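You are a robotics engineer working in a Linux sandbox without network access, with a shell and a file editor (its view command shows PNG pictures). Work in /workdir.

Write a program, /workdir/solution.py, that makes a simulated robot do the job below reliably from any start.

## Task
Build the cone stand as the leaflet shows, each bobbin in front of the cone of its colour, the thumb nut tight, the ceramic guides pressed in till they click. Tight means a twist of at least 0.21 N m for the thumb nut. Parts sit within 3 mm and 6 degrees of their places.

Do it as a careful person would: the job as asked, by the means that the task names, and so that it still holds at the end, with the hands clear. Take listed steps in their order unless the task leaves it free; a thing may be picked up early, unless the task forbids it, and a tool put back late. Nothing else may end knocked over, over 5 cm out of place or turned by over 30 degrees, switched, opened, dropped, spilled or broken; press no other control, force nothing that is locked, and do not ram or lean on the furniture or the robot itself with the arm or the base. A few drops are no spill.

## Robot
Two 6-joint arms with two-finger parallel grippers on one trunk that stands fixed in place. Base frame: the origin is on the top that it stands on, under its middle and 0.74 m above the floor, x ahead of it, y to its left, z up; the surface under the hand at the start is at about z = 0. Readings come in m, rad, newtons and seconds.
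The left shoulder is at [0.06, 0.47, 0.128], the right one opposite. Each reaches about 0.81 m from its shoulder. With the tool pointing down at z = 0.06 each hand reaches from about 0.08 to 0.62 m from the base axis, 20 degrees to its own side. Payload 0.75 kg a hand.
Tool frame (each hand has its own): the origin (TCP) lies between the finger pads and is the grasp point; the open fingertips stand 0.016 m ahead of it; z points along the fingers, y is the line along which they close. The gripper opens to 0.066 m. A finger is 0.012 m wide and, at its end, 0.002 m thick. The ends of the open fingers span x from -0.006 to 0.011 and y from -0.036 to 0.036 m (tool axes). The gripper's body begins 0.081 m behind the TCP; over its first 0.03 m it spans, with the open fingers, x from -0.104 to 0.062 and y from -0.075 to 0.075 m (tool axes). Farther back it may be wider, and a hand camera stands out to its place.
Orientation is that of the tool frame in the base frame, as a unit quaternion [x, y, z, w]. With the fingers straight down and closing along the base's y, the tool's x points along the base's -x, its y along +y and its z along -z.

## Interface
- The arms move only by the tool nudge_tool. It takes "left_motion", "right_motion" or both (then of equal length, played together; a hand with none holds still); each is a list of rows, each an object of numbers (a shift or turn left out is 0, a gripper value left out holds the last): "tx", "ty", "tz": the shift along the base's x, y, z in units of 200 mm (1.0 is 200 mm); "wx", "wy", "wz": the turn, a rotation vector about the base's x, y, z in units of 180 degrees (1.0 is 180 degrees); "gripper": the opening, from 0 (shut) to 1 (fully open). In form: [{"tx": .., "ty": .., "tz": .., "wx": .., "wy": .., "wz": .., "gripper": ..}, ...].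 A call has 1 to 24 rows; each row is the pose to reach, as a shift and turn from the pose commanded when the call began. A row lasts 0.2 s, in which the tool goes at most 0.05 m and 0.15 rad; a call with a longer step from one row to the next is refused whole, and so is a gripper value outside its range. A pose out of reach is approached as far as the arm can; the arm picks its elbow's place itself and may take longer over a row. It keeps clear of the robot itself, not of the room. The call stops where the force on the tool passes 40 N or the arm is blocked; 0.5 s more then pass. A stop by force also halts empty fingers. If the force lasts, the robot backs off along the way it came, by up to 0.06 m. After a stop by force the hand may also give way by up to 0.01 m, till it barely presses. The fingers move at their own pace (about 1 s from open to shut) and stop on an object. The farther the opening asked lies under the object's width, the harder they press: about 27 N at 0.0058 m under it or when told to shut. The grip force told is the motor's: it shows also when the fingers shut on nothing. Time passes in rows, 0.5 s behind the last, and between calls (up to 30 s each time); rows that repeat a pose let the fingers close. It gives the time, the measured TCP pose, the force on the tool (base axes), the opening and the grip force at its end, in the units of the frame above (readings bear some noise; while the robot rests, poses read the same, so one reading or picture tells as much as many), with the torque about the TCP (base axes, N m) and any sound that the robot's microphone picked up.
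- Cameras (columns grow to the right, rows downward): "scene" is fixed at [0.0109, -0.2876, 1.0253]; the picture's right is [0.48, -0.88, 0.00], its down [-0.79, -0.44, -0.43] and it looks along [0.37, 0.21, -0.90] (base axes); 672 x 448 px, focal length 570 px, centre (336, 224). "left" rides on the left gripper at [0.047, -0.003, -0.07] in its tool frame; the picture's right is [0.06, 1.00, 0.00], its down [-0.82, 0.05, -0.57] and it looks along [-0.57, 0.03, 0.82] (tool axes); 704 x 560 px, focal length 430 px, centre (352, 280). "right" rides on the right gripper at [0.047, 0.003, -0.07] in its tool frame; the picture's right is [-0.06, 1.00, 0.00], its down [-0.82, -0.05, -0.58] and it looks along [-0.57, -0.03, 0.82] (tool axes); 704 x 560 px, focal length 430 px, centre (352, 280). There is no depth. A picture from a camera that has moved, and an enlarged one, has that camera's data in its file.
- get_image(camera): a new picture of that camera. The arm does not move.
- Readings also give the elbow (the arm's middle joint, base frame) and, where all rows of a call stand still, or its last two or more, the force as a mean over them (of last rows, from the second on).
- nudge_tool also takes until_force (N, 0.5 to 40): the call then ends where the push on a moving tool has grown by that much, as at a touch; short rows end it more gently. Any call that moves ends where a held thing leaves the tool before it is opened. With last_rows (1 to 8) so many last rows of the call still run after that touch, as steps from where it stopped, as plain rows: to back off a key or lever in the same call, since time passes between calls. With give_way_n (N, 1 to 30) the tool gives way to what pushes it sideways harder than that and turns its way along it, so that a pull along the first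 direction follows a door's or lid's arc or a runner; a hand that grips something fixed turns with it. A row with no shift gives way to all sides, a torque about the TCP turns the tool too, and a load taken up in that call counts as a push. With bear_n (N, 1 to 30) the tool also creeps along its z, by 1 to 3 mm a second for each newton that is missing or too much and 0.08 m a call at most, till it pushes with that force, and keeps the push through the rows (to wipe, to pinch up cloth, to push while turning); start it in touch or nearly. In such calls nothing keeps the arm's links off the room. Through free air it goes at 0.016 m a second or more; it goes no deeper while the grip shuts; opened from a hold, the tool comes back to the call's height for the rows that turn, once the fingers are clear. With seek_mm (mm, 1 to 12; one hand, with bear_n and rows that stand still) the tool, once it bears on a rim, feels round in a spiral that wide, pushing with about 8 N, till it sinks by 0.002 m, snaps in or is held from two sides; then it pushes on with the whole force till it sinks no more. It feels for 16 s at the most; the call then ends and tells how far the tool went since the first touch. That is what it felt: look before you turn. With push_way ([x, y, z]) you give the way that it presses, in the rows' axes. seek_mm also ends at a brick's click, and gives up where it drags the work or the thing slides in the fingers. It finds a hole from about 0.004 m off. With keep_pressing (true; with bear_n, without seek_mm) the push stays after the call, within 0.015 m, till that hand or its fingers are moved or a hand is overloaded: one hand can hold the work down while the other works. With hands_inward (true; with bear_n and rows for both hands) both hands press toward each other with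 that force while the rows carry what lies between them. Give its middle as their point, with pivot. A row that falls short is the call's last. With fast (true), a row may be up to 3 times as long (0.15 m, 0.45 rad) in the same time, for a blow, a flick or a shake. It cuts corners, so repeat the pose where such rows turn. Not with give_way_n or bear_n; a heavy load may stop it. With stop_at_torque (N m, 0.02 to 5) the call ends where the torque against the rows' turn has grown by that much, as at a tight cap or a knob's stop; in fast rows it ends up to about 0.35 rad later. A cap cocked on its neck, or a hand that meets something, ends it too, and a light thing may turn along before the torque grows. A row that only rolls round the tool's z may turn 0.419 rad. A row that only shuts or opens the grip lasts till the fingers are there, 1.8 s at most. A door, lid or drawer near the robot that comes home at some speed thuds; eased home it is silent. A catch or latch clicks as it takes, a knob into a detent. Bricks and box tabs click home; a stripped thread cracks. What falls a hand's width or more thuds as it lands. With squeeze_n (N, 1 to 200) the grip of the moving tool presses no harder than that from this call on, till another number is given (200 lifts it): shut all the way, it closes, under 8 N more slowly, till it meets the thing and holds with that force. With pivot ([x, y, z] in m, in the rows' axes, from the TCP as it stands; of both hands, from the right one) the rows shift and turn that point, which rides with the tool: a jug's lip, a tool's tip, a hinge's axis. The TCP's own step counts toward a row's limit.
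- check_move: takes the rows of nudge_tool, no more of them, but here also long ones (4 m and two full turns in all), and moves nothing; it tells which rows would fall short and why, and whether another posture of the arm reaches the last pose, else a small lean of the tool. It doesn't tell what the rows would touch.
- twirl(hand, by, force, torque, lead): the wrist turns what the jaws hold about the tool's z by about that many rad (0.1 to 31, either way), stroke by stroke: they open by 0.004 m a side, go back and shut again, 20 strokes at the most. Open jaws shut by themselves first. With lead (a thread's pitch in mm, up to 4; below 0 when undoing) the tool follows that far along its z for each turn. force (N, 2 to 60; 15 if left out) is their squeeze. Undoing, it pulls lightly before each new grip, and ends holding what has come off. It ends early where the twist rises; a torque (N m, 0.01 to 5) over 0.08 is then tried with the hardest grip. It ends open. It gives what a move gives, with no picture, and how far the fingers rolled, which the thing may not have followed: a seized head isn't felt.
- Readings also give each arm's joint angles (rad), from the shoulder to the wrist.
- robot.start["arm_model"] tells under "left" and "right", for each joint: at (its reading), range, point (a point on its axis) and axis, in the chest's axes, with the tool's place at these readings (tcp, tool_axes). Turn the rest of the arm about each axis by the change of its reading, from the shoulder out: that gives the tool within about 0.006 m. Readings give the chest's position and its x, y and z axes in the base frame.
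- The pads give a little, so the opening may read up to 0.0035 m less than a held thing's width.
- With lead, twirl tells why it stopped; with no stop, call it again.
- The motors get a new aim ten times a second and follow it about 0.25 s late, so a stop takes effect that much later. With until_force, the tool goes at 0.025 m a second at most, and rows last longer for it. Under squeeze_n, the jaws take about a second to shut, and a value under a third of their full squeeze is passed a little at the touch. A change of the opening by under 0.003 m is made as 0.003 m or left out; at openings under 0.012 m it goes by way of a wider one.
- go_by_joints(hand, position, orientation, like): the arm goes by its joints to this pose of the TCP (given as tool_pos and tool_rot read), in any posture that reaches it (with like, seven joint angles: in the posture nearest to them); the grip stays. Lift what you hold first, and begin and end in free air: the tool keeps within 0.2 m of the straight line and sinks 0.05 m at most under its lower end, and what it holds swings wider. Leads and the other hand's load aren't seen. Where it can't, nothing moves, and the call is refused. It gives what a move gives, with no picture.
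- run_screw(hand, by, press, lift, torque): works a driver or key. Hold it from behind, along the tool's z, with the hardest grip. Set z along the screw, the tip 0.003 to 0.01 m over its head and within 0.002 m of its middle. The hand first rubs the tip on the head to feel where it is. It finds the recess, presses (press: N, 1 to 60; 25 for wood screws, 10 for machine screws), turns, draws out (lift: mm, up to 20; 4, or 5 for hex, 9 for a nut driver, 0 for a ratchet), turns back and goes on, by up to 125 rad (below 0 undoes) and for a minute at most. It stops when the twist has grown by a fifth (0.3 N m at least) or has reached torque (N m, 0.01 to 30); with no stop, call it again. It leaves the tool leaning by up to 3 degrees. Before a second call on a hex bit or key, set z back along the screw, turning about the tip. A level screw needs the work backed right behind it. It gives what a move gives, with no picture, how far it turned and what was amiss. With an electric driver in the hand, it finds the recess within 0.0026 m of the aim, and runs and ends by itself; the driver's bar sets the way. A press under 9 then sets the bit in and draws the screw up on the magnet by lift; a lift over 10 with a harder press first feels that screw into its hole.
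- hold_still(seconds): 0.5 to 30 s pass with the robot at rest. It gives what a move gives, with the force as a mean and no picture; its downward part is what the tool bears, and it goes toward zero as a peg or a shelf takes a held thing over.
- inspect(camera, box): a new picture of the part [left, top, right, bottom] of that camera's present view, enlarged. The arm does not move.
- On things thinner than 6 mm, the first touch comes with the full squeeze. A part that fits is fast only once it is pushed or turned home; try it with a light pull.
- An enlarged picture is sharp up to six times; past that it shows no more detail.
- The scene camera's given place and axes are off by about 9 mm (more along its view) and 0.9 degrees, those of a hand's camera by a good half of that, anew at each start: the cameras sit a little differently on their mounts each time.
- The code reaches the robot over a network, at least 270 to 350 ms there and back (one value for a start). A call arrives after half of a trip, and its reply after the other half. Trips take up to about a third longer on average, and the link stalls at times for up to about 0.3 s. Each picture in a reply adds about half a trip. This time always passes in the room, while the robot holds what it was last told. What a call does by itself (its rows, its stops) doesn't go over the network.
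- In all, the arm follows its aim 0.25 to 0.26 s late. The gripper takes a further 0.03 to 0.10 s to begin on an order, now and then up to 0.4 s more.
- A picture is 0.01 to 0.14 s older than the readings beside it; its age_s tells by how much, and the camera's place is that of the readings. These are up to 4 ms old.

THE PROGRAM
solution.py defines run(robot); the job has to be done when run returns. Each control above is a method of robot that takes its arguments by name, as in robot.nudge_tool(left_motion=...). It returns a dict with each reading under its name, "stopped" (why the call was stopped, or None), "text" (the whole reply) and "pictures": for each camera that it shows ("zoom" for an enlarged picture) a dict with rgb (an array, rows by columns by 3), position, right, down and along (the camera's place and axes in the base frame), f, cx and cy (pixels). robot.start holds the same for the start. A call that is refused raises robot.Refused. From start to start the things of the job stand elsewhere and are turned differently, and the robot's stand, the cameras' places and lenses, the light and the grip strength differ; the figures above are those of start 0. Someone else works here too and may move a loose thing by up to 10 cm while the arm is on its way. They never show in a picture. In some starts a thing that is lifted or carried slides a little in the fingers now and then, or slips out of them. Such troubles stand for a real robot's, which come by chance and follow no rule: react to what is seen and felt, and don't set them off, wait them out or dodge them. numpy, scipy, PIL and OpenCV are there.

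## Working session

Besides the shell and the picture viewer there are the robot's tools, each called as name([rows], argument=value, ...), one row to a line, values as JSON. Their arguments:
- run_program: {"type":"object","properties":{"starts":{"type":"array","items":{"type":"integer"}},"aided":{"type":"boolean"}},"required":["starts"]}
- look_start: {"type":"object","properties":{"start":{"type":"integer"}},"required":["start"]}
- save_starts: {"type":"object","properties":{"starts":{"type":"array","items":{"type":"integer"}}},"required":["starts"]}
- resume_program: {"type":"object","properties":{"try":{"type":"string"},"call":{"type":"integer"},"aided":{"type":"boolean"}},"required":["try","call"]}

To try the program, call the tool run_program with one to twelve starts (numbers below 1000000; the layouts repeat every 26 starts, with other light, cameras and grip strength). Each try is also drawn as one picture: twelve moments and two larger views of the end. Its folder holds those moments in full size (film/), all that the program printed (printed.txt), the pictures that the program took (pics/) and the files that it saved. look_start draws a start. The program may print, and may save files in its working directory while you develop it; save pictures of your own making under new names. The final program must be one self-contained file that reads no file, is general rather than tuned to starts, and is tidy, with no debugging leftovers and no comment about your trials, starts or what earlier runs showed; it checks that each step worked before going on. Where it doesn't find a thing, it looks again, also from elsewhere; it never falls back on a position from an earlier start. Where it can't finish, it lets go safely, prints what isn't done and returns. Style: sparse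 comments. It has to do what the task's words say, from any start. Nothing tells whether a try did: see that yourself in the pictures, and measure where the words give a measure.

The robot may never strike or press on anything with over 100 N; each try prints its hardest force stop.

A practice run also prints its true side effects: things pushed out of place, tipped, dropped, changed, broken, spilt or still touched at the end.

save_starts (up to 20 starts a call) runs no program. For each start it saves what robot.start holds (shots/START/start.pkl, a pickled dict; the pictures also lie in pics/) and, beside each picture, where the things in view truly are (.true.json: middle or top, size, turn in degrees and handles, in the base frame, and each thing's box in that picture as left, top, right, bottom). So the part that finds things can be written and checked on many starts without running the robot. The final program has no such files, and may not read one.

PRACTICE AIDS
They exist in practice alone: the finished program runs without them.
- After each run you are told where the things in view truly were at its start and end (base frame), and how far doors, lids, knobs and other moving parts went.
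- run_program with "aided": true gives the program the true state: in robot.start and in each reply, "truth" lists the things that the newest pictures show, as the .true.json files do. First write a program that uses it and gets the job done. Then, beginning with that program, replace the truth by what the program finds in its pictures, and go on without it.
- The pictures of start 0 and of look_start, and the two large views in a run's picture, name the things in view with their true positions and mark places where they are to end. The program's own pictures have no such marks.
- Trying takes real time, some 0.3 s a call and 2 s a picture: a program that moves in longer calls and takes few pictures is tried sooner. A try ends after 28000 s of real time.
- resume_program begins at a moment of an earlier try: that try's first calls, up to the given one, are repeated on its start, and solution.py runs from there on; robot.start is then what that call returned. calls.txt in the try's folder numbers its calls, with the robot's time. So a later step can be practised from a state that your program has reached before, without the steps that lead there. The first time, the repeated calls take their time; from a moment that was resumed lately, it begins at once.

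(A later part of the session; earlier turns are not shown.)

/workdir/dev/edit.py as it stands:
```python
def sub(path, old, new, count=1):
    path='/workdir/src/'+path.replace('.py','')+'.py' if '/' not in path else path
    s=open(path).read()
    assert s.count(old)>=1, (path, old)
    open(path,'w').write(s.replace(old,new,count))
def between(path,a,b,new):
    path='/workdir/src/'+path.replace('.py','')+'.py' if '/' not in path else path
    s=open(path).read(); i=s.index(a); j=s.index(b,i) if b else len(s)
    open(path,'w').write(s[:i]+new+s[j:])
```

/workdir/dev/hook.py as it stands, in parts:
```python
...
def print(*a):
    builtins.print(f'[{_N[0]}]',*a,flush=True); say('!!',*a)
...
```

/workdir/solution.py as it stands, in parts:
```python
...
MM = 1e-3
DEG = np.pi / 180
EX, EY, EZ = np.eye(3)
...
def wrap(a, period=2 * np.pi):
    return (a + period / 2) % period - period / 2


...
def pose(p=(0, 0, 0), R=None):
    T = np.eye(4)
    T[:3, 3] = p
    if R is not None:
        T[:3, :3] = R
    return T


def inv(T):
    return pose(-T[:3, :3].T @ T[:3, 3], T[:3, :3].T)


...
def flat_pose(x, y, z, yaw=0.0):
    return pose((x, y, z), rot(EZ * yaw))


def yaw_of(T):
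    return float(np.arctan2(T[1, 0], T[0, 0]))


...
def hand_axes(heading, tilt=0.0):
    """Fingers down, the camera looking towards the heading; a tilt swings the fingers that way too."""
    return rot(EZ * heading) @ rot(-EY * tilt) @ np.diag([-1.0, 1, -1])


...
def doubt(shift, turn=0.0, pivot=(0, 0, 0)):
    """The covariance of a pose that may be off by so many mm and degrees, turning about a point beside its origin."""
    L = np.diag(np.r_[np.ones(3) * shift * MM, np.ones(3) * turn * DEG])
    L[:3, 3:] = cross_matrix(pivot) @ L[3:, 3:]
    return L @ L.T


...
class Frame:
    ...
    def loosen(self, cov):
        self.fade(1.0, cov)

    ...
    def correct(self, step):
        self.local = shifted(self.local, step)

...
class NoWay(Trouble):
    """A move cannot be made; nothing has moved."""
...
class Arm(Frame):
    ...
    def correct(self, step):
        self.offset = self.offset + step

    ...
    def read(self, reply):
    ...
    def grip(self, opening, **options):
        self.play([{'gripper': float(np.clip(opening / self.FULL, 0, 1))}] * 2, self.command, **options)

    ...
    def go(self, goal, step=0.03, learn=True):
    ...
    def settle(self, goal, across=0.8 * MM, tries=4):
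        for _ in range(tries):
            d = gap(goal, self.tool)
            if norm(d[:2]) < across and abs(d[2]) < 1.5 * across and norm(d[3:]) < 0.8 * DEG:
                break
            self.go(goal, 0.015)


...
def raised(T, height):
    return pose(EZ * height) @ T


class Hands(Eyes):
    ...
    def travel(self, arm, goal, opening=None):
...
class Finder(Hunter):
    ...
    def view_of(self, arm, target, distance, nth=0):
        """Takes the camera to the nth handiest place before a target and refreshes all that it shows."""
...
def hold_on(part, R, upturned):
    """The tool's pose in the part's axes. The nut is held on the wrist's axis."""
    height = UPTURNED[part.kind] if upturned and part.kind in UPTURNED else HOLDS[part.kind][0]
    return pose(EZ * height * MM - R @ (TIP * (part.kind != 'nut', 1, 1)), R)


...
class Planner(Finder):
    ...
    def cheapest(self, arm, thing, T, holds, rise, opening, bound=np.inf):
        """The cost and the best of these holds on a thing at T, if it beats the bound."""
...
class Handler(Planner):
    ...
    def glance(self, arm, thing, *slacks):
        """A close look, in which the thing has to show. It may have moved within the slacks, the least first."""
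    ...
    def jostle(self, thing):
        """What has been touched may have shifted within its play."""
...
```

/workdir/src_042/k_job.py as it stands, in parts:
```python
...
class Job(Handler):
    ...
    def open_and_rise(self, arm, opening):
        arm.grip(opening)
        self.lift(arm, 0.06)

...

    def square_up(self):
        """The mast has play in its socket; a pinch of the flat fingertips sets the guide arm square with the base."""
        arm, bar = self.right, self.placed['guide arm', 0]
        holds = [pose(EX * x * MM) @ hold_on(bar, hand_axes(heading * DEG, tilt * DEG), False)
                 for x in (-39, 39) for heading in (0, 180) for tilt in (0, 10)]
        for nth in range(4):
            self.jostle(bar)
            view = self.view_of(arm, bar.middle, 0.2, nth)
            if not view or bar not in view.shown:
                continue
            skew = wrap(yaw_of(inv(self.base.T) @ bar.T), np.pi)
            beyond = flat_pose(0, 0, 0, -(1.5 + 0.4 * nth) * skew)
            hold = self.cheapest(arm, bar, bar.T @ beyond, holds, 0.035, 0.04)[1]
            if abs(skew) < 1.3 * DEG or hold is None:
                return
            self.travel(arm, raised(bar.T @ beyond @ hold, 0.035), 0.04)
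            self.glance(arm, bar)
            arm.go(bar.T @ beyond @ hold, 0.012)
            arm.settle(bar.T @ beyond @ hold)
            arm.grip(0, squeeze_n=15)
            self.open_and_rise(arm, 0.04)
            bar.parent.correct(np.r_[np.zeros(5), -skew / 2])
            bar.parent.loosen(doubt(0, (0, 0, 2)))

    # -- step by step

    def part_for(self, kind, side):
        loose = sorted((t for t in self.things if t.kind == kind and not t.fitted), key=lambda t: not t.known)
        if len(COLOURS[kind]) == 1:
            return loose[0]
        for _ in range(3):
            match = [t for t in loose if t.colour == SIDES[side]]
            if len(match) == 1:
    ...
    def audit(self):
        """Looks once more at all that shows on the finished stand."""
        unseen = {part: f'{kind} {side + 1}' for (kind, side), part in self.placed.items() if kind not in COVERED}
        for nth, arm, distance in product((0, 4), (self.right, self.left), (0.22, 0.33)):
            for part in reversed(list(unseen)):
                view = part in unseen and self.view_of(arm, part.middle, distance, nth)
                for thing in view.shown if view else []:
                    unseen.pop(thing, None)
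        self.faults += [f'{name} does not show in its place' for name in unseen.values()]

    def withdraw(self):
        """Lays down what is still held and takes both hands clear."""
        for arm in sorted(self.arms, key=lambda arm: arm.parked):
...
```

```bash
cd /workdir; cat src/f_eyes.py src/g_hands.py
```

```text
# ---------------------------------------------------------------- looking

class Eyes:
    """Keeps the belief in step with what the hand cameras show."""

    def __init__(self, robot):
        self.robot, self.belief = robot, Belief()
        self.left, self.right = self.arms = [Arm(robot, self.belief, name) for name in ('left', 'right')]
        self.things, self.back = [], 0.495
        self.wood = {arm.camera: WOOD for arm in self.arms}
        self.base = self.add('base')
        self.trays = {arm: self.add(arm.name + ' tray') for arm in self.arms}

    def add(self, kind):
        self.things.append(Thing(self.belief, kind))
        return self.things[-1]

    def known(self):
        return [t for t in self.things if t.known]

    def picture(self, arm, box=None):
        if box is None:
            return self.robot.get_image(camera=arm.name)['pictures'][arm.name]
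        return self.robot.inspect(camera=arm.name, box=[int(v) for v in box])['pictures']['zoom']

    def look(self, arm, box=None):
        return arm.hide_fingers(arm.view(self.picture(arm, box)))

    def arm_of(self, view):
        return next(arm for arm in self.arms if arm.camera is view.camera)

    def zoom(self, view, point, size):
        """An enlarged picture of what lies round a point of this view."""
        view.T = view.camera.T
        half = np.clip(size * view.f / norm(point - view.T[:3, 3]) / view.h, 0.09, 0.5) * np.array([view.w, view.h])
        middle = np.clip(view.project(point), half, (view.w, view.h) - half)
        return self.look(self.arm_of(view), np.r_[middle - half, middle + half])

    def compare(self, view, things, absent=()):
        """A fit of these things to the view; other known things only hide them."""
        L, G = self.belief.factor(np.vstack([f.motion(f.T[:3, 3]) for f in [view.camera, *things]]))
        bodies = [Body(t.shape, t.T, L[6 * i + 6:6 * i + 12]) for i, t in enumerate(things)]
        bodies += [Body(t.shape, t.T, traced=False) for t in self.known() if t not in things and t not in absent]
        view.T = view.camera.T
        fit = Fit(view, bodies, L[:6])
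        fit.gain = G
        return fit

    def accept(self, fit):
        self.belief.update(fit.gain, fit.z, fit.cov)
        fit.view.T = fit.view.camera.T

    def find_fingers(self, arm, picture):
        fit = self.compare(arm.view(picture), [arm.fingers]).solve(14, 0.85)
        if fit.score > 0.75:
            self.accept(fit)
        return fit.score > 0.75

    def colour_of(self, fit, thing, body):
        """The likeliest of the thing's colours and how well it is met."""
        tones = surface_tones(fit.view, fit.bodies, body) - self.wood[fit.view.camera]
        if len(tones) < 5:
            return thing.colour, None
        colours = COLOURS[thing.kind]
        name = min(colours, key=lambda name: norm((tones.mean(0) - colours[name])[1:]))
        return name, float(np.quantile(likeness(tones, thing.kind, name), 0.7))

    def in_view(self, view, thing):
        P = apply(thing.T, thing.shape.skin[::3])
        return (view.clear(view.project(P)) & ((P - view.T[:3, 3]) @ view.T[:3, 2] > 0.02)).mean()

    def vagueness(self, view, thing):
        """By how much the thing may stand elsewhere, as the camera sees it."""
        H = (thing.motion(thing.middle) - view.camera.motion(thing.middle))[:3]
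        return float(np.sqrt(np.trace(H @ self.belief.P @ H.T)))

    def sift(self, view, things, tries):
        """Fits the things, leaving out those that don't show. Returns the fit, those in it and the rest."""
        least = {t: 0.55 if t.large and self.vagueness(view, t) > 4 * MM else 0.4 for t in things}
        missing = []
        while things:
            fit = self.compare(view, things, missing).solve(tries, 0.65)
            poor = [t for t, b in zip(things, fit.bodies) if not self.convincing(fit, t, b, least[t]) and b.seen > 8]
            if not poor:
                return fit, things, missing
            missing += poor
            things = [t for t in things if t not in poor]
        return None, [], missing

    def track(self, view):
        """Fits known things to the view. Returns those that it shows and those that are not where they were."""
        view.T = view.camera.T
        shares = {t: self.in_view(view, t) for t in self.known()}
        vaguest = {t: 3 * MM if shares[t] < 0.15 else 0.02 if shares[t] < 0.6 else np.inf for t in shares if t.large}
        slivers = [t for t in vaguest if self.vagueness(view, t) > vaguest[t]]
        things = [t for t in shares if shares[t] > 0.02 and not any(t.rides_on(s) for s in slivers)]
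        anchors = [t for t in things if t.large and shares[t] > 0.25]
        result = self.sift(view, things, 3)
        supports = np.array([t.support for t in anchors])
        for share in (0.05, 0.35):
            if (supports < 0.55).any():
                before = self.belief.P.copy()
                self.doubt_all(view, anchors, share)
                wide = self.sift(view, things, 5)
                gains = np.array([t.support for t in anchors]) - supports
                if gains.sum() > 0.15 and (supports + gains)[gains.argmax()] > 0.62:
                    result, supports = wide, supports + gains
                else:
                    self.belief.P = before
        fit, things, missing = result
        if fit:
            self.accept(fit)
            self.note_wood(fit, things)
        view.T = view.camera.T
        shown = [t for i, t in enumerate(things) if fit.bodies[i].seen > 8]
        for thing in missing:
            thing.sought |= thing.large and thing.support < 0.3 and shares[thing] > 0.2
        return shown, missing

    def doubt_all(self, view, anchors, share):
        """Allows for an earlier misfit of the arm or of the large things."""
        arm = self.arm_of(view)
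        arm.loosen(share * arm.prior)
        for thing in anchors:
            thing.loosen(doubt((13, 13, 0.5), (0.1, 0.1, 3.5)) * (1 if thing.support < 0.55 else 0.6 * share))

    def recheck(self, view, thing, slack):
        """Lets a thing move within the slack where it then fits the view clearly better. A long load may have slid far."""
        near = self.compare(view, [thing]).solve()
        before, fits = (self.belief.P.copy(), thing.local), []
        slides = spaced(0, thing.shape.high[2] - HOLDS[thing.kind][0] * MM, 0.008)[:-1] if thing is self.arm_of(view).load else [0]
        thing.loosen(slack)
        for slide in [0] if near.score > 0.75 else slides:
            thing.local = before[1] @ pose(-EZ * slide)
            fits.append((self.compare(view, [thing]).solve(1 if slide or near.score > 0.75 else 5, 0.7), thing.local))
        far, thing.local = max(fits, key=lambda fit: fit[0].score)
        if far.score > max(near.score + 0.07, 0.5):
            self.accept(far)
        else:
            self.belief.P, thing.local = before

    def convincing(self, fit, thing, body, least):
        colour, met = self.colour_of(fit, thing, body)
        grain = 3 * max(fit.view.floor - 0.015, 0)
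        thing.support = body.support + grain + (0 if met is None else 0.3 * min(met - 0.5, 0))
        if thing.support > least + 0.1 and thing.colour is None:
            thing.colour = colour
        return thing.support > least and (thing.colour in (None, colour) or thing.fitted or thing.parent is self.arm_of(fit.view).hand)

    def note_wood(self, fit, things):
        for thing, body in zip(things, fit.bodies):
            if thing in self.trays.values():
                tones = surface_tones(fit.view, fit.bodies, body, 14)
                if len(tones) > 30:
                    self.wood[fit.view.camera] = np.median(tones, 0)
# ---------------------------------------------------------------- moving about

def raised(T, height):
    return pose(EZ * height) @ T


class Hands(Eyes):
    """Finds free ways for the hands and what they hold."""

    REST_LEVEL = 0.26

    def __init__(self, robot):
        super().__init__(robot)
        self.pole = unit(np.array(robot.start['pictures']['scene']['position']) - 0.08 * EZ)
        self.aimed, self.barred = np.eye(4), []

    def fixed_room(self, P):
        """How far each point is from the camera's pole and the feet of the robot."""
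        up = P - 0.08 * EZ
        over2 = np.maximum(up[:, 2], 0) ** 2
        pole = np.sqrt(np.einsum('ij,ij->i', up, up) - np.maximum(up @ self.pole, 0) ** 2 + 1e-9) - 0.03
        foot = np.sqrt(P[:, 0] ** 2 + P[:, 1] ** 2 + over2) - 0.05
        x, y, _ = self.left.shoulder
        feet = np.sqrt((P[:, 0] - x) ** 2 + (np.abs(P[:, 1]) - y) ** 2 + over2) - 0.11
        return np.minimum(np.minimum(pole, foot), feet)

    def leaflet_room(self, P):
        """The leaflet is taken to lean just behind the farthest thing that has been found."""
        return (self.back - P[:, 0]) * np.cos(27 * DEG) + P[:, 2] * np.sin(27 * DEG)

    def level_at(self, x, y):
        for thing, top in [(self.base, PLATE_TOP)] + [(tray, TRAY_TOP) for tray in self.trays.values()]:
            if thing.known and (np.abs(apply(inv(thing.T), (x, y, 0))[:2]) < thing.shape.high[:2]).all():
                return thing.T[2, 3] + top * MM
        return 0.0

    def ill_luck(self, T):
        """How often the hand has had trouble when it came this way."""
        return sum(norm(T[:2, 3] - B[:2, 3]) < 0.03 and np.trace(T[:3, :3].T @ B[:3, :3]) > 2.85 for B in self.barred)

    def room(self, P, margin=0.0, ignore=()):
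        """How far points keep from the fixed and the known things, beyond a margin; 30 mm at the most."""
        margin = margin + np.zeros(len(P))
        open_air = P[:, 2] if 'leaflet' in ignore else np.minimum(P[:, 2], self.leaflet_room(P))
        least = min(0.03, (np.minimum(self.fixed_room(P), open_air) - margin).min())
        columns = np.ascontiguousarray(P.T)
        low, high, widest = columns.min(1), columns.max(1), margin.max()
        for thing in self.known():
            T, shape = thing.T, thing.shape
            middle = T[:3, :3] @ shape.centre + T[:3, 3]
            if thing not in ignore and np.maximum(low - middle, middle - high).max() - shape.radius - widest < least:
                local = T[:3, :3].T @ (columns - T[:3, 3:])
                near = np.maximum(shape.low[:, None] - local, local - shape.high[:, None]).max(0) - margin < least
                if near.any():
                    least = min(least, (shape.distance(local.T[near]) - margin[near]).min())
        return least

    def hand_room(self, arm, T, opening, ignore=(), q=None):
        P, margin = hand_points(opening)
        P = apply(T, P)
        if q is not None:
            joints = arm.chain(q)[1]
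            P = np.vstack([P, np.linspace(joints[2], T[:3, 3] - 0.2 * T[:3, 2], 10)])
            margin = np.r_[margin, np.full(10, 0.045)]
        return self.room(P, margin, (*ignore, arm.load))

    def way_room(self, arm, q, opening):
        T = arm.tool_at(q)
        room = self.hand_room(arm, T, opening, q=q)
        if arm.load:
            room = min(room, self.room(apply(T @ arm.load.local, arm.load.shape.skin), ignore=[arm.load]))
        return room

    def slide_room(self, arm, q):
        """The room that the load would have after a long slide between the fingers."""
        T = arm.tool_at(q)
        P = apply(T @ arm.load.local, arm.load.shape.skin)
        return self.room(P - EZ * np.clip(P[:, 2].max() - apply(T, TIP)[2], 0, 0.05), ignore=[arm.load])

    def lifted(self, arm, q, level):
        """A way straight up to a level, drawn in towards the shoulder where the arm is too short."""
        T = arm.tool_at(q)
        if level <= T[2, 3]:
            return [q]
        inwards = unit((arm.shoulder - T[:3, 3]) * (1, 1, 0))
        for pull in (0, 0.015, 0.03, 0.06, 0.1):
            path = arm.line(pose(inwards * pull + EZ * (level - T[2, 3])) @ T, q)
            if path:
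                return [q] + path
        return None

    def leg(self, arm, q, level, aside):
        path = self.lifted(arm, q, level)
        if path and any(aside):
            more = arm.line(pose(aside) @ arm.tool_at(path[-1]), path[-1])
            return more and path + path[-1:] + more
        return path

    def route(self, arm, goal, opening, wanted=0.016):
        """Up, across and down again, as low as leaves room; with a step aside where that is needed."""
        ends = [self.way_room(arm, q, opening) for q in (arm.q, goal)]
        best, lowest = (-1.0, None), min(arm.tool[2, 3], arm.tool_at(goal)[2, 3])
        inwards = np.sign(arm.shoulder[1])
        for aside, level in product(((0, 0, 0), (0.05, 0, 0), (0, 0.06 * inwards, 0), (-0.05, 0, 0)), np.arange(lowest, 0.37, 0.025)):
            up, down = self.leg(arm, arm.q, level, aside), self.leg(arm, goal, level, aside)
            if not up or not down:
                continue
            d = gap(arm.tool_at(down[-1]), arm.tool_at(up[-1]))
            n = int(max(1, np.ceil(norm(d[:3]) / 0.03), np.ceil(np.abs(down[-1] - up[-1]).max() / 0.11)))
            across = list(np.linspace(up[-1], down[-1], n + 1)[1:])
            needs = [(q, min([wanted] + [ends[0] + 0.004 * (i + 1)] * (len(up) == 1) + [ends[1] + 0.004 * (n - i - 1)] * (len(down) == 1)))
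                     for i, q in enumerate(across)]
            needs += [(q, min(end - MM, wanted / 2)) for leg, end in zip((up, down), ends) for q in leg[1:]]
            spare = min(0.1 * (self.slide_room(arm, q) - wanted / 2) for q in across) if arm.load else 1.0
            for q, need in needs:
                spare = min(spare, self.way_room(arm, q, opening) - need)
                if spare < best[0] + 0.1 * MM:
                    break
            else:
                best = spare, up[1:] + up[1:][-1:] + across + down[::-1][:-1] + down[:len(down) > 1]
                if spare > -0.1 * MM:
                    break
        if best[0] < -wanted / 2:
            raise NoWay(f'no free way for the {arm.name} hand')
        return best[1]

    def travel(self, arm, goal, opening=None):
        opening, q = None if arm.load else opening, arm.joints_for(goal)
        if q is None:
            raise NoWay(f'the {arm.name} arm cannot reach {np.round(goal[:3, 3], 3)}')
        self.aimed = goal
        stopped = arm.follow(self.route(arm, q, max(arm.opening, opening or 0)), opening)
        if stopped:
            raise Trouble(f'the {arm.name} hand was stopped on its way: {stopped}')
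        if np.abs(arm.q - q).max() > 0.15:
            self.lift(arm, 0.1)
            arm.swing(arm.joints_for(self.rest_pose(arm)))
            raise Trouble(f'the {arm.name} hand did not get where it was sent')

    def lift(self, arm, height, opening=None):
        for share in (1, 0.6, 0.3):
            path = self.lifted(arm, arm.q, arm.tool[2, 3] + share * height)
            if path:
                return arm.follow(path, opening)
        return None

    def rest_pose(self, arm):
        return pose(arm.shoulder * (1, 0.9, 0) + (0.17, 0, self.REST_LEVEL), hand_axes(0.0))

    def park(self, arm):
        if not arm.parked:
            self.travel(arm, self.rest_pose(arm), arm.FULL)
            arm.parked = True

    def use(self, arm):
        """Gets the other arm out of the way."""
        self.park(self.left if arm is self.right else self.right)

    def viewpoints(self, arm, target, distance):
        """Free poses from which the camera has the target well before it, the handiest first."""
        poses, others = [], [Body(t.shape, t.T) for t in self.known() if not t.large and norm(t.middle - target) > 0.015]
        for turn in np.array([0, -30, 30, -60, 60, -90, 90]) * DEG:
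            for tilt in np.array([0, 15, 30]) * DEG:
                R = hand_axes(0.6 * arm.bearing(target) + turn, tilt)
                eye = target - R @ (-np.sin(20 * DEG), 0, np.cos(20 * DEG)) * distance
                T = pose(eye - R @ arm.camera.local[:3, 3], R)
                if 0.27 < arm.stretch(T) < 0.575 and T[0, 3] > 0.08:
                    hidden = first_hit(others, eye, (target - eye)[None])[0] < 0.95
                    poses.append((abs(turn) + 2 * tilt + 2 * hidden + self.ill_luck(T), T))
        for _, T in sorted(poses, key=lambda p: p[0]):
            q = arm.joints_for(T)
            if q is not None and self.way_room(arm, q, arm.FULL) > 0.02:
                yield T
```

```bash
cd /workdir; cat src/h_find.py; cat dev/hook.py
```

```text
# ---------------------------------------------------------------- finding things

class Hunter(Hands):
    """Finds a thing in a picture, whichever way it lies."""

    def painted(self, view, thing):
        """How well each pixel meets the thing's colour; less where a known part shows."""
        tones = tone(np.exp(view.smooth) - 40) - self.wood[view.camera]
        taken = np.zeros((view.h, view.w), np.uint8)
        for other in self.known():
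            P = apply(other.T, other.shape.skin)
            if not (other.large or other.sought) and ((P - view.T[:3, 3]) @ view.T[:3, 2] > 0.02).all():
                cv2.fillConvexPoly(taken, cv2.convexHull(np.rint(view.project(P)).astype(np.int32)), 1)
        names = [name for name in COLOURS[thing.kind] if thing.colour in (None, name)]
        return np.max([likeness(tones, thing.kind, name) for name in names], 0) * (1 - 0.7 * taken)

    def strange_edges(self, view):
        """The edges in the picture that no known thing accounts for."""
        P, tangent, _, _ = trace(view, [Body(t.shape, t.T) for t in self.known() if not t.sought], 2)
        uv = view.project(P + spaced(-3, 3, 1)[:, None, None] * MM * tangent).reshape(-1, 2)
        x, y = np.rint(uv[view.clear(uv)]).astype(int).T
        expected = np.zeros((view.h, view.w), np.uint8)
        expected[y, x] = 1
        return (view.distances().min(0) == 0) & (cv2.dilate(expected, np.ones((7, 7), np.uint8)) == 0)

    def blobs(self, view, thing, centre, radius):
        """Points round a centre at which strange edges enclose the thing's colour, the likeliest first."""
        sums = cv2.integral(self.strange_edges(view) * cv2.dilate(self.painted(view, thing), np.ones((7, 7), np.uint8)))
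        line = spaced(-radius, radius, 0.002)
        P = np.stack(np.meshgrid(line, line, 0.02), -1).reshape(-1, 3) + np.r_[centre[:2], 0]
        depth = (P - view.T[:3, 3]) @ view.T[:3, 2]
        keep = (depth > 0.05) & view.clear(view.project(P)) & (self.fixed_room(P) > -0.03) & (self.leaflet_room(P) > -0.08)
        P, size = P[keep], thing.shape.radius * view.f / depth[keep]

        def within(share):
            (x0, y0), (x1, y1) = (np.clip(view.project(P) + side * share * size[:, None], 0, (view.w, view.h)).astype(int).T
                                  for side in (-1, 1))
            return (sums[y1, x1] - sums[y0, x1] - sums[y1, x0] + sums[y0, x0]) / size

        score = within(0.6) / 3 + within(1.0) - within(1.6) / 3
        merit = np.minimum(score, 5 + 0.1 * score) / (1 + np.linalg.norm(P[:, :2] - centre[:2], axis=1) / 0.2)
        for _ in range(3):
            if len(P) and score[merit.argmax()] > 0.8:
                point = P[merit.argmax()]
                yield point
                score, merit = np.array([score, merit]) * (np.linalg.norm(P - point, axis=1) > 1.2 * thing.shape.radius)

    def perch(self, thing, R, eye, point):
        """The lowest pose with these axes that has its middle on a line of sight and does not cut into other things."""
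        skin = (thing.shape.skin[::len(thing.shape.skin) // 80 + 1] - thing.shape.centre) @ R.T

        def middle(level):
            return eye + (point - eye) * (level - skin[:, 2].min() - eye[2]) / (point[2] - eye[2])

        level = 0.0
        for _ in range(8):
            room = self.room(middle(level) + skin, ignore=['leaflet'])
            if room > -0.5 * MM:
                return pose(middle(level) - R @ thing.shape.centre, R)
            level -= room
        return pose(middle(self.level_at(*point[:2])) - R @ thing.shape.centre, R)

    def attitudes(self, thing, leaning):
        """The ways in which a part may rest on a level, or else lean on something."""
        tilts = TILTS.get(thing.kind, (0,))
        if leaning:
            tilts = [t for t in range(0, 181 if 180 in tilts else 130, 20) if min(abs(t - rest) for rest in tilts) > 12]
        for tilt in np.array(tilts) * DEG:
            if thing.kind == 'guide arm':
                yield from (rot(EZ * h) @ rot(EX * tilt) for h in np.arange(0, 360 if tilt else 180, 6) * DEG if tilt < 1.8)
            else:
                count = int(1 + np.sin(tilt) * (18 if leaning else 24 + thing.shape.radius / 0.003))
                yield from (rot(EZ * 2 * np.pi * k / count) @ rot(EY * tilt) for k in range(count))

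    def guesses(self, view, thing, poses, tile, width):
        """The few poses near these that suit the picture best, with their scores."""
        found, shape = [], thing.shape
        for score, T in scan(view, shape, poses, tile, width, self.painted(view, thing)):
            if len(found) == (4 if thing.large else 6) or score < max([0.6] + [0.75 * s for s, _ in found]):
                break
            way = 0 if thing.large or thing.kind == 'guide arm' else 2
            if not any(norm(apply(T, shape.centre) - apply(F, shape.centre)) < 0.3 * shape.radius
                       and angle_between(T[:3, way], F[:3, way]) < 0.55 for _, F in found):
                found.append((score, T))
        if thing is self.base:
            found += [(score, T @ flat_pose(0, 0, 0, np.pi)) for score, T in found]
        return found

    def suppose(self, view, thing, T, cov):
        """Puts a thing where a picture suggests it, so that it shares the camera's error in the plane."""
        thing.put(T, cov)
        thing.tie(view.camera.motion(T[:3, 3]) * np.array([1, 1, 0, 0, 0, 1])[:, None])

    def credible(self, fit, thing):
        """A part has to show for the most part, with edges all round, and in free room."""
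        body = fit.bodies[0]
        whole = trace(fit.view, [Body(body.shape, body.T)], whole=True)[2].sum()
        core = apply(body.T, body.shape.centre + 0.8 * (body.shape.skin - body.shape.centre))
        return body.weakest > 0.25 and body.seen > 0.5 * whole and self.room(core, ignore=[thing, 'leaflet']) > -3 * MM

    def trials(self, view, thing, guesses, slacks):
        """Fits the thing at each guess within each slack: mm, degrees and a forfeit. Returns merit, start, doubt and fit."""
        view.T = view.camera.T
        others = [t for t in self.known() if t.large and self.in_view(view, t) > 0.1]
        tried = []
        for (score, T), (shift, turn, forfeit) in product(guesses, slacks):
            prior = doubt(shift, turn, T[:3, :3] @ thing.shape.centre)
            self.suppose(view, thing, T, prior)
            fit = self.compare(view, [thing] + others).solve(2 if thing.large else 1, 0.7)
            self.convincing(fit, thing, fit.bodies[0], 1.0)
            colour, met = self.colour_of(fit, thing, fit.bodies[0])
            drawn = not thing.large and self.leaflet_room(apply(T, thing.shape.skin)).min() < -5 * MM
            merit = thing.support - forfeit - 0.05 * (T[2, 2] < -0.5) - 0.12 * drawn - 1.5 / (fit.bodies[0].seen + 1)
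            if met is not None and thing.colour in (None, colour) and (thing.large or self.credible(fit, thing)):
                tried.append((merit + 0.1 * score, (merit, T, prior, fit)))
        thing.known = False
        view.T = view.camera.T
        return [trial for _, trial in sorted(tried, key=lambda t: -t[0])]

    def try_large(self, view, thing, centre, radius):
        borders, span = spaced(-radius, radius, 0.12), HEADINGS[thing.kind] * DEG
        line, tile = (borders[1:] + borders[:-1]) / 2, borders[1] - borders[0]
        poses = [resting(thing.shape, heading, 0, centre[0] + a, centre[1] + b, 0) for a in line for b in line
                 if np.hypot(a, b) < radius + tile / 2 for heading in yaw_of(thing.T) + spaced(-span, span, 6 * DEG)]
        return self.trials(view, thing, self.guesses(view, thing, poses, tile, 8), [((15, 15, 0), (0, 0, 5), 0)])

    def try_part(self, view, thing, point):
        """Tries all attitudes in an enlarged picture of a point; leaning ones only where no resting one suits well."""
        size = thing.shape.radius
        close = self.zoom(view, point, 1.2 * size + 0.012)
        eye, tried = close.T[:3, 3], []
        for leaning, slacks in ((False, [((3, 3, 1.5), (0.5, 0.5, 8), 0), (4, 10, 0.1)]), (True, [(4, 12, 0.1)])):
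            poses = [self.perch(thing, R, eye, point) for R in self.attitudes(thing, leaning)]
            width = 1.6 + (0.05 if leaning else 0.03) * size * close.f / norm(point - eye)
            tried += self.trials(close, thing, self.guesses(close, thing, poses, 0.012 + 0.6 * size, width), slacks)
            tried.sort(key=lambda trial: -trial[0])
            if tried and tried[0][0] > 0.7:
                break
        return tried

    def hunt(self, view, thing, centre, radius):
        """Looks for a thing round a centre. Where it isn't found, the belief stays as it was."""
        before = thing.known, thing.parent, thing.local, self.belief.P.copy()
        thing.known, view.T, centre = False, view.camera.T, np.asarray(centre)
        if thing.large:
            attempts = [self.try_large(view, thing, centre, radius)]
        else:
            attempts = (self.try_part(view, thing, point) for point in self.blobs(view, thing, centre, radius))
        for tried in attempts:
            if tried and tried[0][0] > 0.55:
                _, T, prior, fit = tried[0]
                thing.colour, thing.sought = self.colour_of(fit, thing, fit.bodies[0])[0], False
                self.suppose(fit.view, thing, T, prior)
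                self.accept(fit)
                self.back += max(0.005 - self.leaflet_room(apply(thing.T, thing.shape.skin)).min(), 0)
                return True
        thing.known, thing.parent, thing.local, self.belief.P = before
        return False


class Finder(Hunter):
    """Moves the cameras till things are found."""

    TABLE = [(x, y) for x in (0.16, 0.31, 0.46) for y in spaced(-0.56, 0.56, 0.16)]

    def view_of(self, arm, target, distance, nth=0):
        """Takes the camera to the nth handiest place before a target and refreshes all that it shows."""
        self.use(arm)
        for n, T in enumerate(self.viewpoints(arm, np.asarray(target, float), distance)):
            if nth <= n < nth + 4:
                try:
                    self.travel(arm, T, arm.FULL)
                except NoWay:
                    continue
                return self.refresh(arm)
        return None

    def refresh(self, arm):
        """Looks, and follows up loose parts that have been moved."""
        view = self.look(arm)
        view.shown, missing = self.track(view)
        for thing in missing:
            loose = not (thing.large or thing.fitted or thing.sought or any(thing is arm.load for arm in self.arms))
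            if loose and not self.strays() and norm(thing.middle - view.T[:3, 3]) < 0.4 and self.in_view(view, thing) > 0.6:
                self.look_round(view, thing)
        return view

    def strays(self):
        """The base and the trays, where a picture has missed them."""
        return [t for t in self.known() if t.large and t.sought]

    def find_strays(self):
        strays = self.strays()
        for thing in strays:
            try:
                self.locate(thing)
            except Lost:
                if thing is self.base:
                    raise
        return strays

    def look_round(self, view, thing):
        """Hunts in this view round the place where the thing last was."""
        thing.sought = True
        if self.hunt(view, thing, thing.middle, 0.12 if thing.large else 0.16):
            view.shown.append(thing)
        return thing in view.shown

    def search(self, thing, centre):
        """Looks over the table, outwards from a centre, and then once more from other sides."""
        thing.known = False
        places = [centre[:2]] + sorted(self.TABLE, key=lambda p: norm(p - np.array(centre[:2])))
        for nth in (0, 3):
            for x, y in places:
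                arm = self.left if y > 0.1 else self.right if y < -0.1 else thing.arm
                view = self.view_of(arm, (x, y, 0), 0.37 if thing.large else 0.28, nth)
                if view and self.hunt(view, thing, (x, y), 0.17):
                    view.shown.append(thing)
                    return view
        raise Lost(f'the {thing.kind} is nowhere to be seen')

    def locate(self, thing):
        """Gets a fresh view of a thing, wherever it now is."""
        y = thing.middle[1]
        arm = self.left if y > 0.1 else self.right if y < -0.2 else thing.arm
        for distance, nth in product((0.33,) if thing.large else (0.22, 0.33), (0, 3)):
            view = self.view_of(arm, thing.middle, distance, nth)
            if not thing.large and self.find_strays():
                view = self.view_of(arm, thing.middle, distance, nth)
            if view and (thing in view.shown or self.look_round(view, thing)):
                thing.sought = False
                return view
        return self.search(thing, thing.middle)

    def calibrate(self):
        for arm in self.arms:
            arm.follow(self.lifted(arm, arm.q, self.REST_LEVEL) or [arm.q], arm.FULL)
        for arm in self.arms:
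            if not self.find_fingers(arm, self.picture(arm)):
                self.park(arm)
                if not self.find_fingers(arm, self.picture(arm)):
                    raise Lost(f'the {arm.name} camera does not show its fingers')

    def survey(self):
        self.calibrate()
        self.base.arm = self.right
        self.search(self.base, (0.35, -0.1))
        for arm, centre in ((self.right, (0.37, -0.37)), (self.left, (0.35, 0.2))):
            self.survey_tray(arm, centre)
            self.view_of(arm, (self.base.middle + 2 * self.trays[arm].middle) / 3 * (1, 1, 0), 0.3, 1)

    def survey_tray(self, arm, centre):
        tray = self.trays[arm]
        tray.arm = arm
        self.search(tray, centre)
        parts = []
        for kind, x, y, z, turn in TRAYS[tray.kind]:
            part = self.add(kind)
            part.arm, part.home = arm, (x, y, z)
            part.put(tray.T @ flat_pose(x * MM, y * MM, z * MM, turn * DEG),
                     doubt((1.5, 1.5, 0.5), (0.3, 0.3, 2 * (HOLDS[kind][2] > 0))), tray)
            parts.append(part)
        view = self.view_of(arm, tray.at(20), 0.35)
        shown = view.shown if view else []
        for part in parts:
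            try:
                shown += [] if part in shown else self.locate(part).shown
            except Lost as lost:
                print(f'{lost} as yet')
"""development only: logging, overlays and checkpoints"""
import os,pickle,time,sys,builtins,traceback
_LOG=open('log.txt','w')
def say(*a):
    builtins.print(*[np.round(x,2) if isinstance(x,(np.ndarray,float)) else x for x in a],file=_LOG,flush=True)
_N=[0]
def print(*a):
    builtins.print(f'[{_N[0]}]',*a,flush=True); say('!!',*a)
class Rec:
    def __init__(s,robot): s.r=robot; s.start=robot.start; s.Refused=robot.Refused; s.n=0
    def __getattr__(s,name):
        f=getattr(s.r,name)
        def call(**k):
            r=f(**k); s.n+=1; _N[0]=s.n
            if r.get('truth'): s.truth=r['truth']
            if r['stopped'] or r.get('heard'):
                msg=f">> {name} {str(r['stopped'])[:75]} {r.get('heard')}"
                if 'torque grew' in msg or r.get('heard')=='snap': say(s.n,msg)
                else: print(msg)
            return r
        return call
    def __getstate__(s): return {'n':s.n}
    def __setstate__(s,d): s.__dict__.update(d)
def _overlay(view,fit,text):
    im=(255*(view.rgb[:,:,::-1]/255.)**.8).astype(np.uint8)
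    if fit is not None and hasattr(fit,'uv'):
        for p,mm in zip(fit.uv,fit.match): cv2.circle(im,(int(p[0]*16),int(p[1]*16)),14,(0,255,0) if mm>.5 else (255,0,255),-1,cv2.LINE_AA,4)
    im=np.ascontiguousarray(im[::-1,::-1]); cv2.putText(im,text,(4,18),0,.55,(0,255,255),1,cv2.LINE_AA); return im
np.set_printoptions(linewidth=200,suppress=True)
os.makedirs('ov',exist_ok=True); os.makedirs('ck',exist_ok=True)
def wrap_method(cls,name):
    def deco(f):
        old=getattr(cls,name); setattr(cls,name,lambda self,*a,**k:f(old,self,*a,**k))
    return deco
@wrap_method(Eyes,'__init__')
def _(old,self,robot): old(self,Rec(robot)); self.last_fit=(0,0)
@wrap_method(Eyes,'picture')
def _(old,self,arm,box=None):
    p=old(self,arm,box); self.pic=self.robot.n
    cv2.imwrite(f'ov/{self.pic:04d}.jpg',np.ascontiguousarray(p['rgb'][::-1,::-1,::-1]))
    return p
@wrap_method(Eyes,'accept')
def _(old,self,fit):
    old(self,fit); cv2.imwrite(f'ov/{self.pic:04d}.jpg',_overlay(fit.view,fit,f'{self.pic} {fit.score:.2f} z{norm(fit.z):.1f}'))
    self.last_fit=(fit.score,norm(fit.z))
@wrap_method(Eyes,'track')
def _(old,self,view,*a,**k):
    view.T=view.camera.T; vg=[f'{x.kind[0]}{self.in_view(view,x):.2f}/{self.vagueness(view,x)*1e3:.0f}' for x in self.known() if x.large and self.vagueness(view,x)>6*MM and self.in_view(view,x)>.1]
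    if vg: say('     vague',*vg)
    t=time.process_time(); shown,missing=old(self,view,*a,**k)
    say(f'  [{self.pic}] track %.2f z%.1f {time.process_time()-t:.1f}s'%self.last_fit,' '.join(f'{x.kind[:4]}{x.support*100:.0f}' for x in shown),*[f'MISS {x.kind} {x.support:.2f}' for x in missing])
    return shown,missing
@wrap_method(Eyes,'doubt_all')
def _(old,self,view,anchors,share):
    say(f'  [{self.pic}] wide try',[(a.kind,round(a.support,2)) for a in anchors],share); old(self,view,anchors,share)
@wrap_method(Eyes,'recheck')
def _(old,self,view,thing,slack):
    T=thing.local.copy(); old(self,view,thing,slack); d=gap(thing.local,T)
    if norm(d)>1e-9: say(f'  [{self.pic}] recheck moved',thing.kind,d[:3]*1e3,d[3:]/DEG,'score %.2f'%self.last_fit[0])
@wrap_method(Hunter,'trials')
def _(old,self,view,thing,guesses,slacks):
    t=time.process_time(); r=old(self,view,thing,guesses,slacks)
    say(f'   [{self.pic}] trials {thing.kind} n{len(guesses)} {time.process_time()-t:.1f}s',[(round(x[0],2),round(angle_between(x[3].bodies[0].T[:3,2],EZ)/DEG)) for x in r[:4]]); return r
@wrap_method(Hunter,'try_part')
def _(old,self,view,thing,point):
    t=time.process_time(); r=old(self,view,thing,point)
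    say(f'   [{self.pic}] try_part {thing.kind} at',np.round(point*1e3),f'{time.process_time()-t:.1f}s'); return r
@wrap_method(Hunter,'hunt')
def _(old,self,view,thing,centre,radius,*a,**k):
    if not thing.large: _register(); pickle.dump((self,self.things.index(thing),centre,radius,view.T,self.arm_of(view).name,view.rgb,view.f,view.c),open(f'ck/{self.robot.n:04d}_hunt{self.things.index(thing)}.pk','wb'))
    ok=old(self,view,thing,centre,radius,*a,**k)
    if ok: say(f'  [{self.pic}] FOUND {thing.kind}',np.round(thing.middle*1e3),'tilt',round(angle_between(thing.axis,EZ)/DEG),thing.colour)
    else: say(f'  [{self.pic}] not found {thing.kind}')
    return ok
def _register():
    import types
    m=types.ModuleType('sol'); m.__dict__.update(globals()); sys.modules['sol']=m
    for v in list(globals().values()):
        if isinstance(v,type) and v.__module__==_register.__module__: v.__module__='sol'
    return m
def checkpoint(job,name):
    _register()
    pickle.dump(job,open(f'ck/{job.robot.n:04d}_{name}.pkl','wb')); say(f'== checkpoint {name} call {job.robot.n} cpu {time.process_time():.0f} {time.strftime("%H:%M:%S")}')
def restore(robot,path):
    _register(); job=pickle.load(open(path,'rb')); n=job.robot.n
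    job.robot=Rec(robot); job.robot.n=_N[0]=n
    for a in job.arms: a.robot=job.robot
    for t in job.things: t.shape=SHAPES[t.kind]
    return job
@wrap_method(Planner,'choose')
def _(old,self,part,seat,f):
    t=time.process_time(); r=old(self,part,seat,f); h=r[1][0]
    say(f'plan {part.kind} {r[0].name} {type(r[2]).__name__} tilt {np.arctan2(-h[2,0],-h[2,2])/DEG:.0f} take {heading_of(part.T@h)/DEG:.0f} at',np.round(part.middle*1e3),f'{time.process_time()-t:.1f}s')
    return r
@wrap_method(Arm,'go')
def _(old,self,goal,*a,**k):
    s=old(self,goal,*a,**k); d=gap(self.tool,goal)
    say(f'      {self.robot.n} go miss {np.round(d[:3]*1e3,1)} {np.round(d[3:]/DEG,1)} F {np.round(self.force)} {np.round(self.opening*1e3,1)}'); return s
@wrap_method(Arm,'grip')
def _(old,self,*a,**k):
    old(self,*a,**k); say(f'  {self.robot.n} grip {self.opening*1e3:.1f}')
@wrap_method(Seat,'offset')
def _(old,self,part):
    o=old(self,part); say(f'    off {np.round(o*1e3,1)} tilt {angle_between(part.axis,self.at()[:3,2])/DEG:.1f}'); return o
@wrap_method(Job,'turn_nut')
def _(old,self,arm,*a,**k):
    s=old(self,arm,*a,**k); say(f'    turn q5 {arm.q[5]:.2f} twist {arm.twist:.2f}'); return s
@wrap_method(Job,'screw_down')
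def _(old,self,*a,**k):
    s=old(self,*a,**k); print(f'twist {s:.2f}'); return s
@wrap_method(Job,'step')
def _(old,self,kind,side):
    checkpoint(self,f'{kind}{side}'.replace(' ','')); old(self,kind,side)
@wrap_method(Job,'place_base')
def _(old,self):
    checkpoint(self,'base'); old(self); say('base',self.base.T[:3,3]*1e3,yaw_of(self.base.T)/DEG,self.base_cost(self.base.T))
@wrap_method(Job,'square_up')
def _(old,self):
    checkpoint(self,'square'); old(self)
@wrap_method(Job,'view_of')
def _(old,self,*a,**k):
    v=old(self,*a,**k)
    if not getattr(self,'todo',1): print('skew %.1f'%(wrap(yaw_of(inv(self.base.T)@self.placed['guide arm',0].T),np.pi)/DEG))
    return v
@wrap_method(Job,'audit')
def _(old,self):
    old(self); checkpoint(self,'end')
    for (kind,side),p in self.placed.items():
        d=inv(self.base.T)@p.T; say('final',kind,side,np.round(d[:3,3]*1e3,1),'tilt %.1f yaw %.1f'%(angle_between(d[:3,2],EZ)/DEG,yaw_of(d)/DEG))
@wrap_method(Handler,'glance')
def _(old,self,arm,thing,*a):
    try: old(self,arm,thing,*a)
    except Trouble:
        _register(); pickle.dump(self,open(f'ck/{self.robot.n:04d}_failed.pkl','wb')); raise
def resume(robot,path):
    job=restore(robot,path)
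    try:
        if path.endswith('base.pkl'): job.place_base()
        job.build()
    except (Trouble,Lost) as trouble: print(f'Stopped: {trouble}')
    job.withdraw(); print('undone',job.faults,job.todo)
```

```bash
cd /workdir; cp -r src src_051; cat > /tmp/e1.py <<'EOF'
exec(open('/workdir/dev/edit.py').read())
between('k_job','    def square_up(self):','    # -- step by step','''    def pinch_bar(self, arm, bar, turn):
        """Turns the guide arm with a pinch of the flat fingertips."""
        holds = [pose(EX * x * MM) @ hold_on(bar, hand_axes(heading * DEG, tilt * DEG), False)
                 for x in (-39, 39) for heading in (0, 180) for tilt in (0, 10)]
        beyond = flat_pose(0, 0, 0, turn)
        hold = self.cheapest(arm, bar, bar.T @ beyond, holds, 0.035, 0.04)[1]
        if hold is None:
            raise NoWay('the fingers cannot get at the guide arm')
        self.travel(arm, raised(bar.T @ beyond @ hold, 0.035), 0.04)
        self.glance(arm, bar)
        arm.go(bar.T @ beyond @ hold, 0.012)
        arm.settle(bar.T @ beyond @ hold)
        arm.grip(0, squeeze_n=15)
        self.open_and_rise(arm, 0.04)

    def square_up(self):
        """The mast has play in its socket, within which the guide arm is set square with the base."""
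        arm, bar = self.right, self.placed['guide arm', 0]
        for nth in range(4):
            self.jostle(bar)
            try:
                view = self.view_of(arm, bar.middle, 0.2, nth)
                skew = self.skew()
                if view and bar in view.shown:
                    if abs(skew) < 1.3 * DEG:
                        return
                    self.pinch_bar(arm, bar, -(1.5 + 0.4 * nth) * skew)
                    bar.parent.correct(np.r_[np.zeros(5), -skew / 2])
                    bar.parent.loosen(doubt(0, (0, 0, 2)))
            except Trouble as trouble:
                print(f'{trouble}; trying again')
                self.open_and_rise(arm, 0.04)

    def skew(self):
        return wrap(yaw_of(inv(self.base.T) @ self.placed['guide arm', 0].T), np.pi)

''')
sub('k_job',"""        self.faults += [f'{name} does not show in its place' for name in unseen.values()]
""","""        self.faults += [f'{name} does not show in its place' for name in unseen.values()]
        if abs(self.skew()) > 5 * DEG:
            self.faults.append(f'the guide arm stands {abs(self.skew()) / DEG:.0f} degrees askew')
""")
EOF
python3 /tmp/e1.py; cat dev/edit.py; sed -n '/def pinch_bar/,/# -- step by step/p' src/k_job.py; python3 dev/build.py dev/hook.py; python3 -c "import ast;ast.parse(open('solution.py').read())"; cat dev/skew.py
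```

```text
def sub(path, old, new, count=1):
    path='/workdir/src/'+path.replace('.py','')+'.py' if '/' not in path else path
    s=open(path).read()
    assert s.count(old)>=1, (path, old)
    open(path,'w').write(s.replace(old,new,count))
def between(path,a,b,new):
    path='/workdir/src/'+path.replace('.py','')+'.py' if '/' not in path else path
    s=open(path).read(); i=s.index(a); j=s.index(b,i) if b else len(s)
    open(path,'w').write(s[:i]+new+s[j:])
    def pinch_bar(self, arm, bar, turn):
        """Turns the guide arm with a pinch of the flat fingertips."""
        holds = [pose(EX * x * MM) @ hold_on(bar, hand_axes(heading * DEG, tilt * DEG), False)
                 for x in (-39, 39) for heading in (0, 180) for tilt in (0, 10)]
        beyond = flat_pose(0, 0, 0, turn)
        hold = self.cheapest(arm, bar, bar.T @ beyond, holds, 0.035, 0.04)[1]
        if hold is None:
            raise NoWay('the fingers cannot get at the guide arm')
        self.travel(arm, raised(bar.T @ beyond @ hold, 0.035), 0.04)
        self.glance(arm, bar)
        arm.go(bar.T @ beyond @ hold, 0.012)
        arm.settle(bar.T @ beyond @ hold)
        arm.grip(0, squeeze_n=15)
        self.open_and_rise(arm, 0.04)

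    def square_up(self):
        """The mast has play in its socket, within which the guide arm is set square with the base."""
        arm, bar = self.right, self.placed['guide arm', 0]
        for nth in range(4):
            self.jostle(bar)
            try:
                view = self.view_of(arm, bar.middle, 0.2, nth)
                skew = self.skew()
                if view and bar in view.shown:
                    if abs(skew) < 1.3 * DEG:
                        return
                    self.pinch_bar(arm, bar, -(1.5 + 0.4 * nth) * skew)
                    bar.parent.correct(np.r_[np.zeros(5), -skew / 2])
                    bar.parent.loosen(doubt(0, (0, 0, 2)))
            except Trouble as trouble:
                print(f'{trouble}; trying again')
                self.open_and_rise(arm, 0.04)

    def skew(self):
        return wrap(yaw_of(inv(self.base.T) @ self.placed['guide arm', 0].T), np.pi)

    # -- step by step
exec(open('/workdir/dev/off.py').read())
for d in sorted(glob.glob(f'/workdir/runs/{sys.argv[1]}_*')):
    o=[]
    for n in ('washer0','nut0','guide0','guide1','square','end'):
        p=glob.glob(f'{d}/ck/*_{n}.pkl')
        if not p: continue
        J=load(p[0]); bar=J.placed['guide arm',0]; m=J.placed['mast',0]
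        o.append('%s a%.1f m%.1f'%(n[:3],wrap(yaw_of(inv(J.base.T)@bar.T),np.pi)/DEG,wrap(yaw_of(inv(J.base.T)@m.T),np.pi/2)/DEG))
    c=[np.round(norm(apply(inv(J.placed['spindle',s].T),J.placed['cone',s].T[:3,3])[:2])*1e3,1) for s in (0,1) if ('cone',s) in J.placed]
    print(d[-3:],' | '.join(o),'cones',*c)
```

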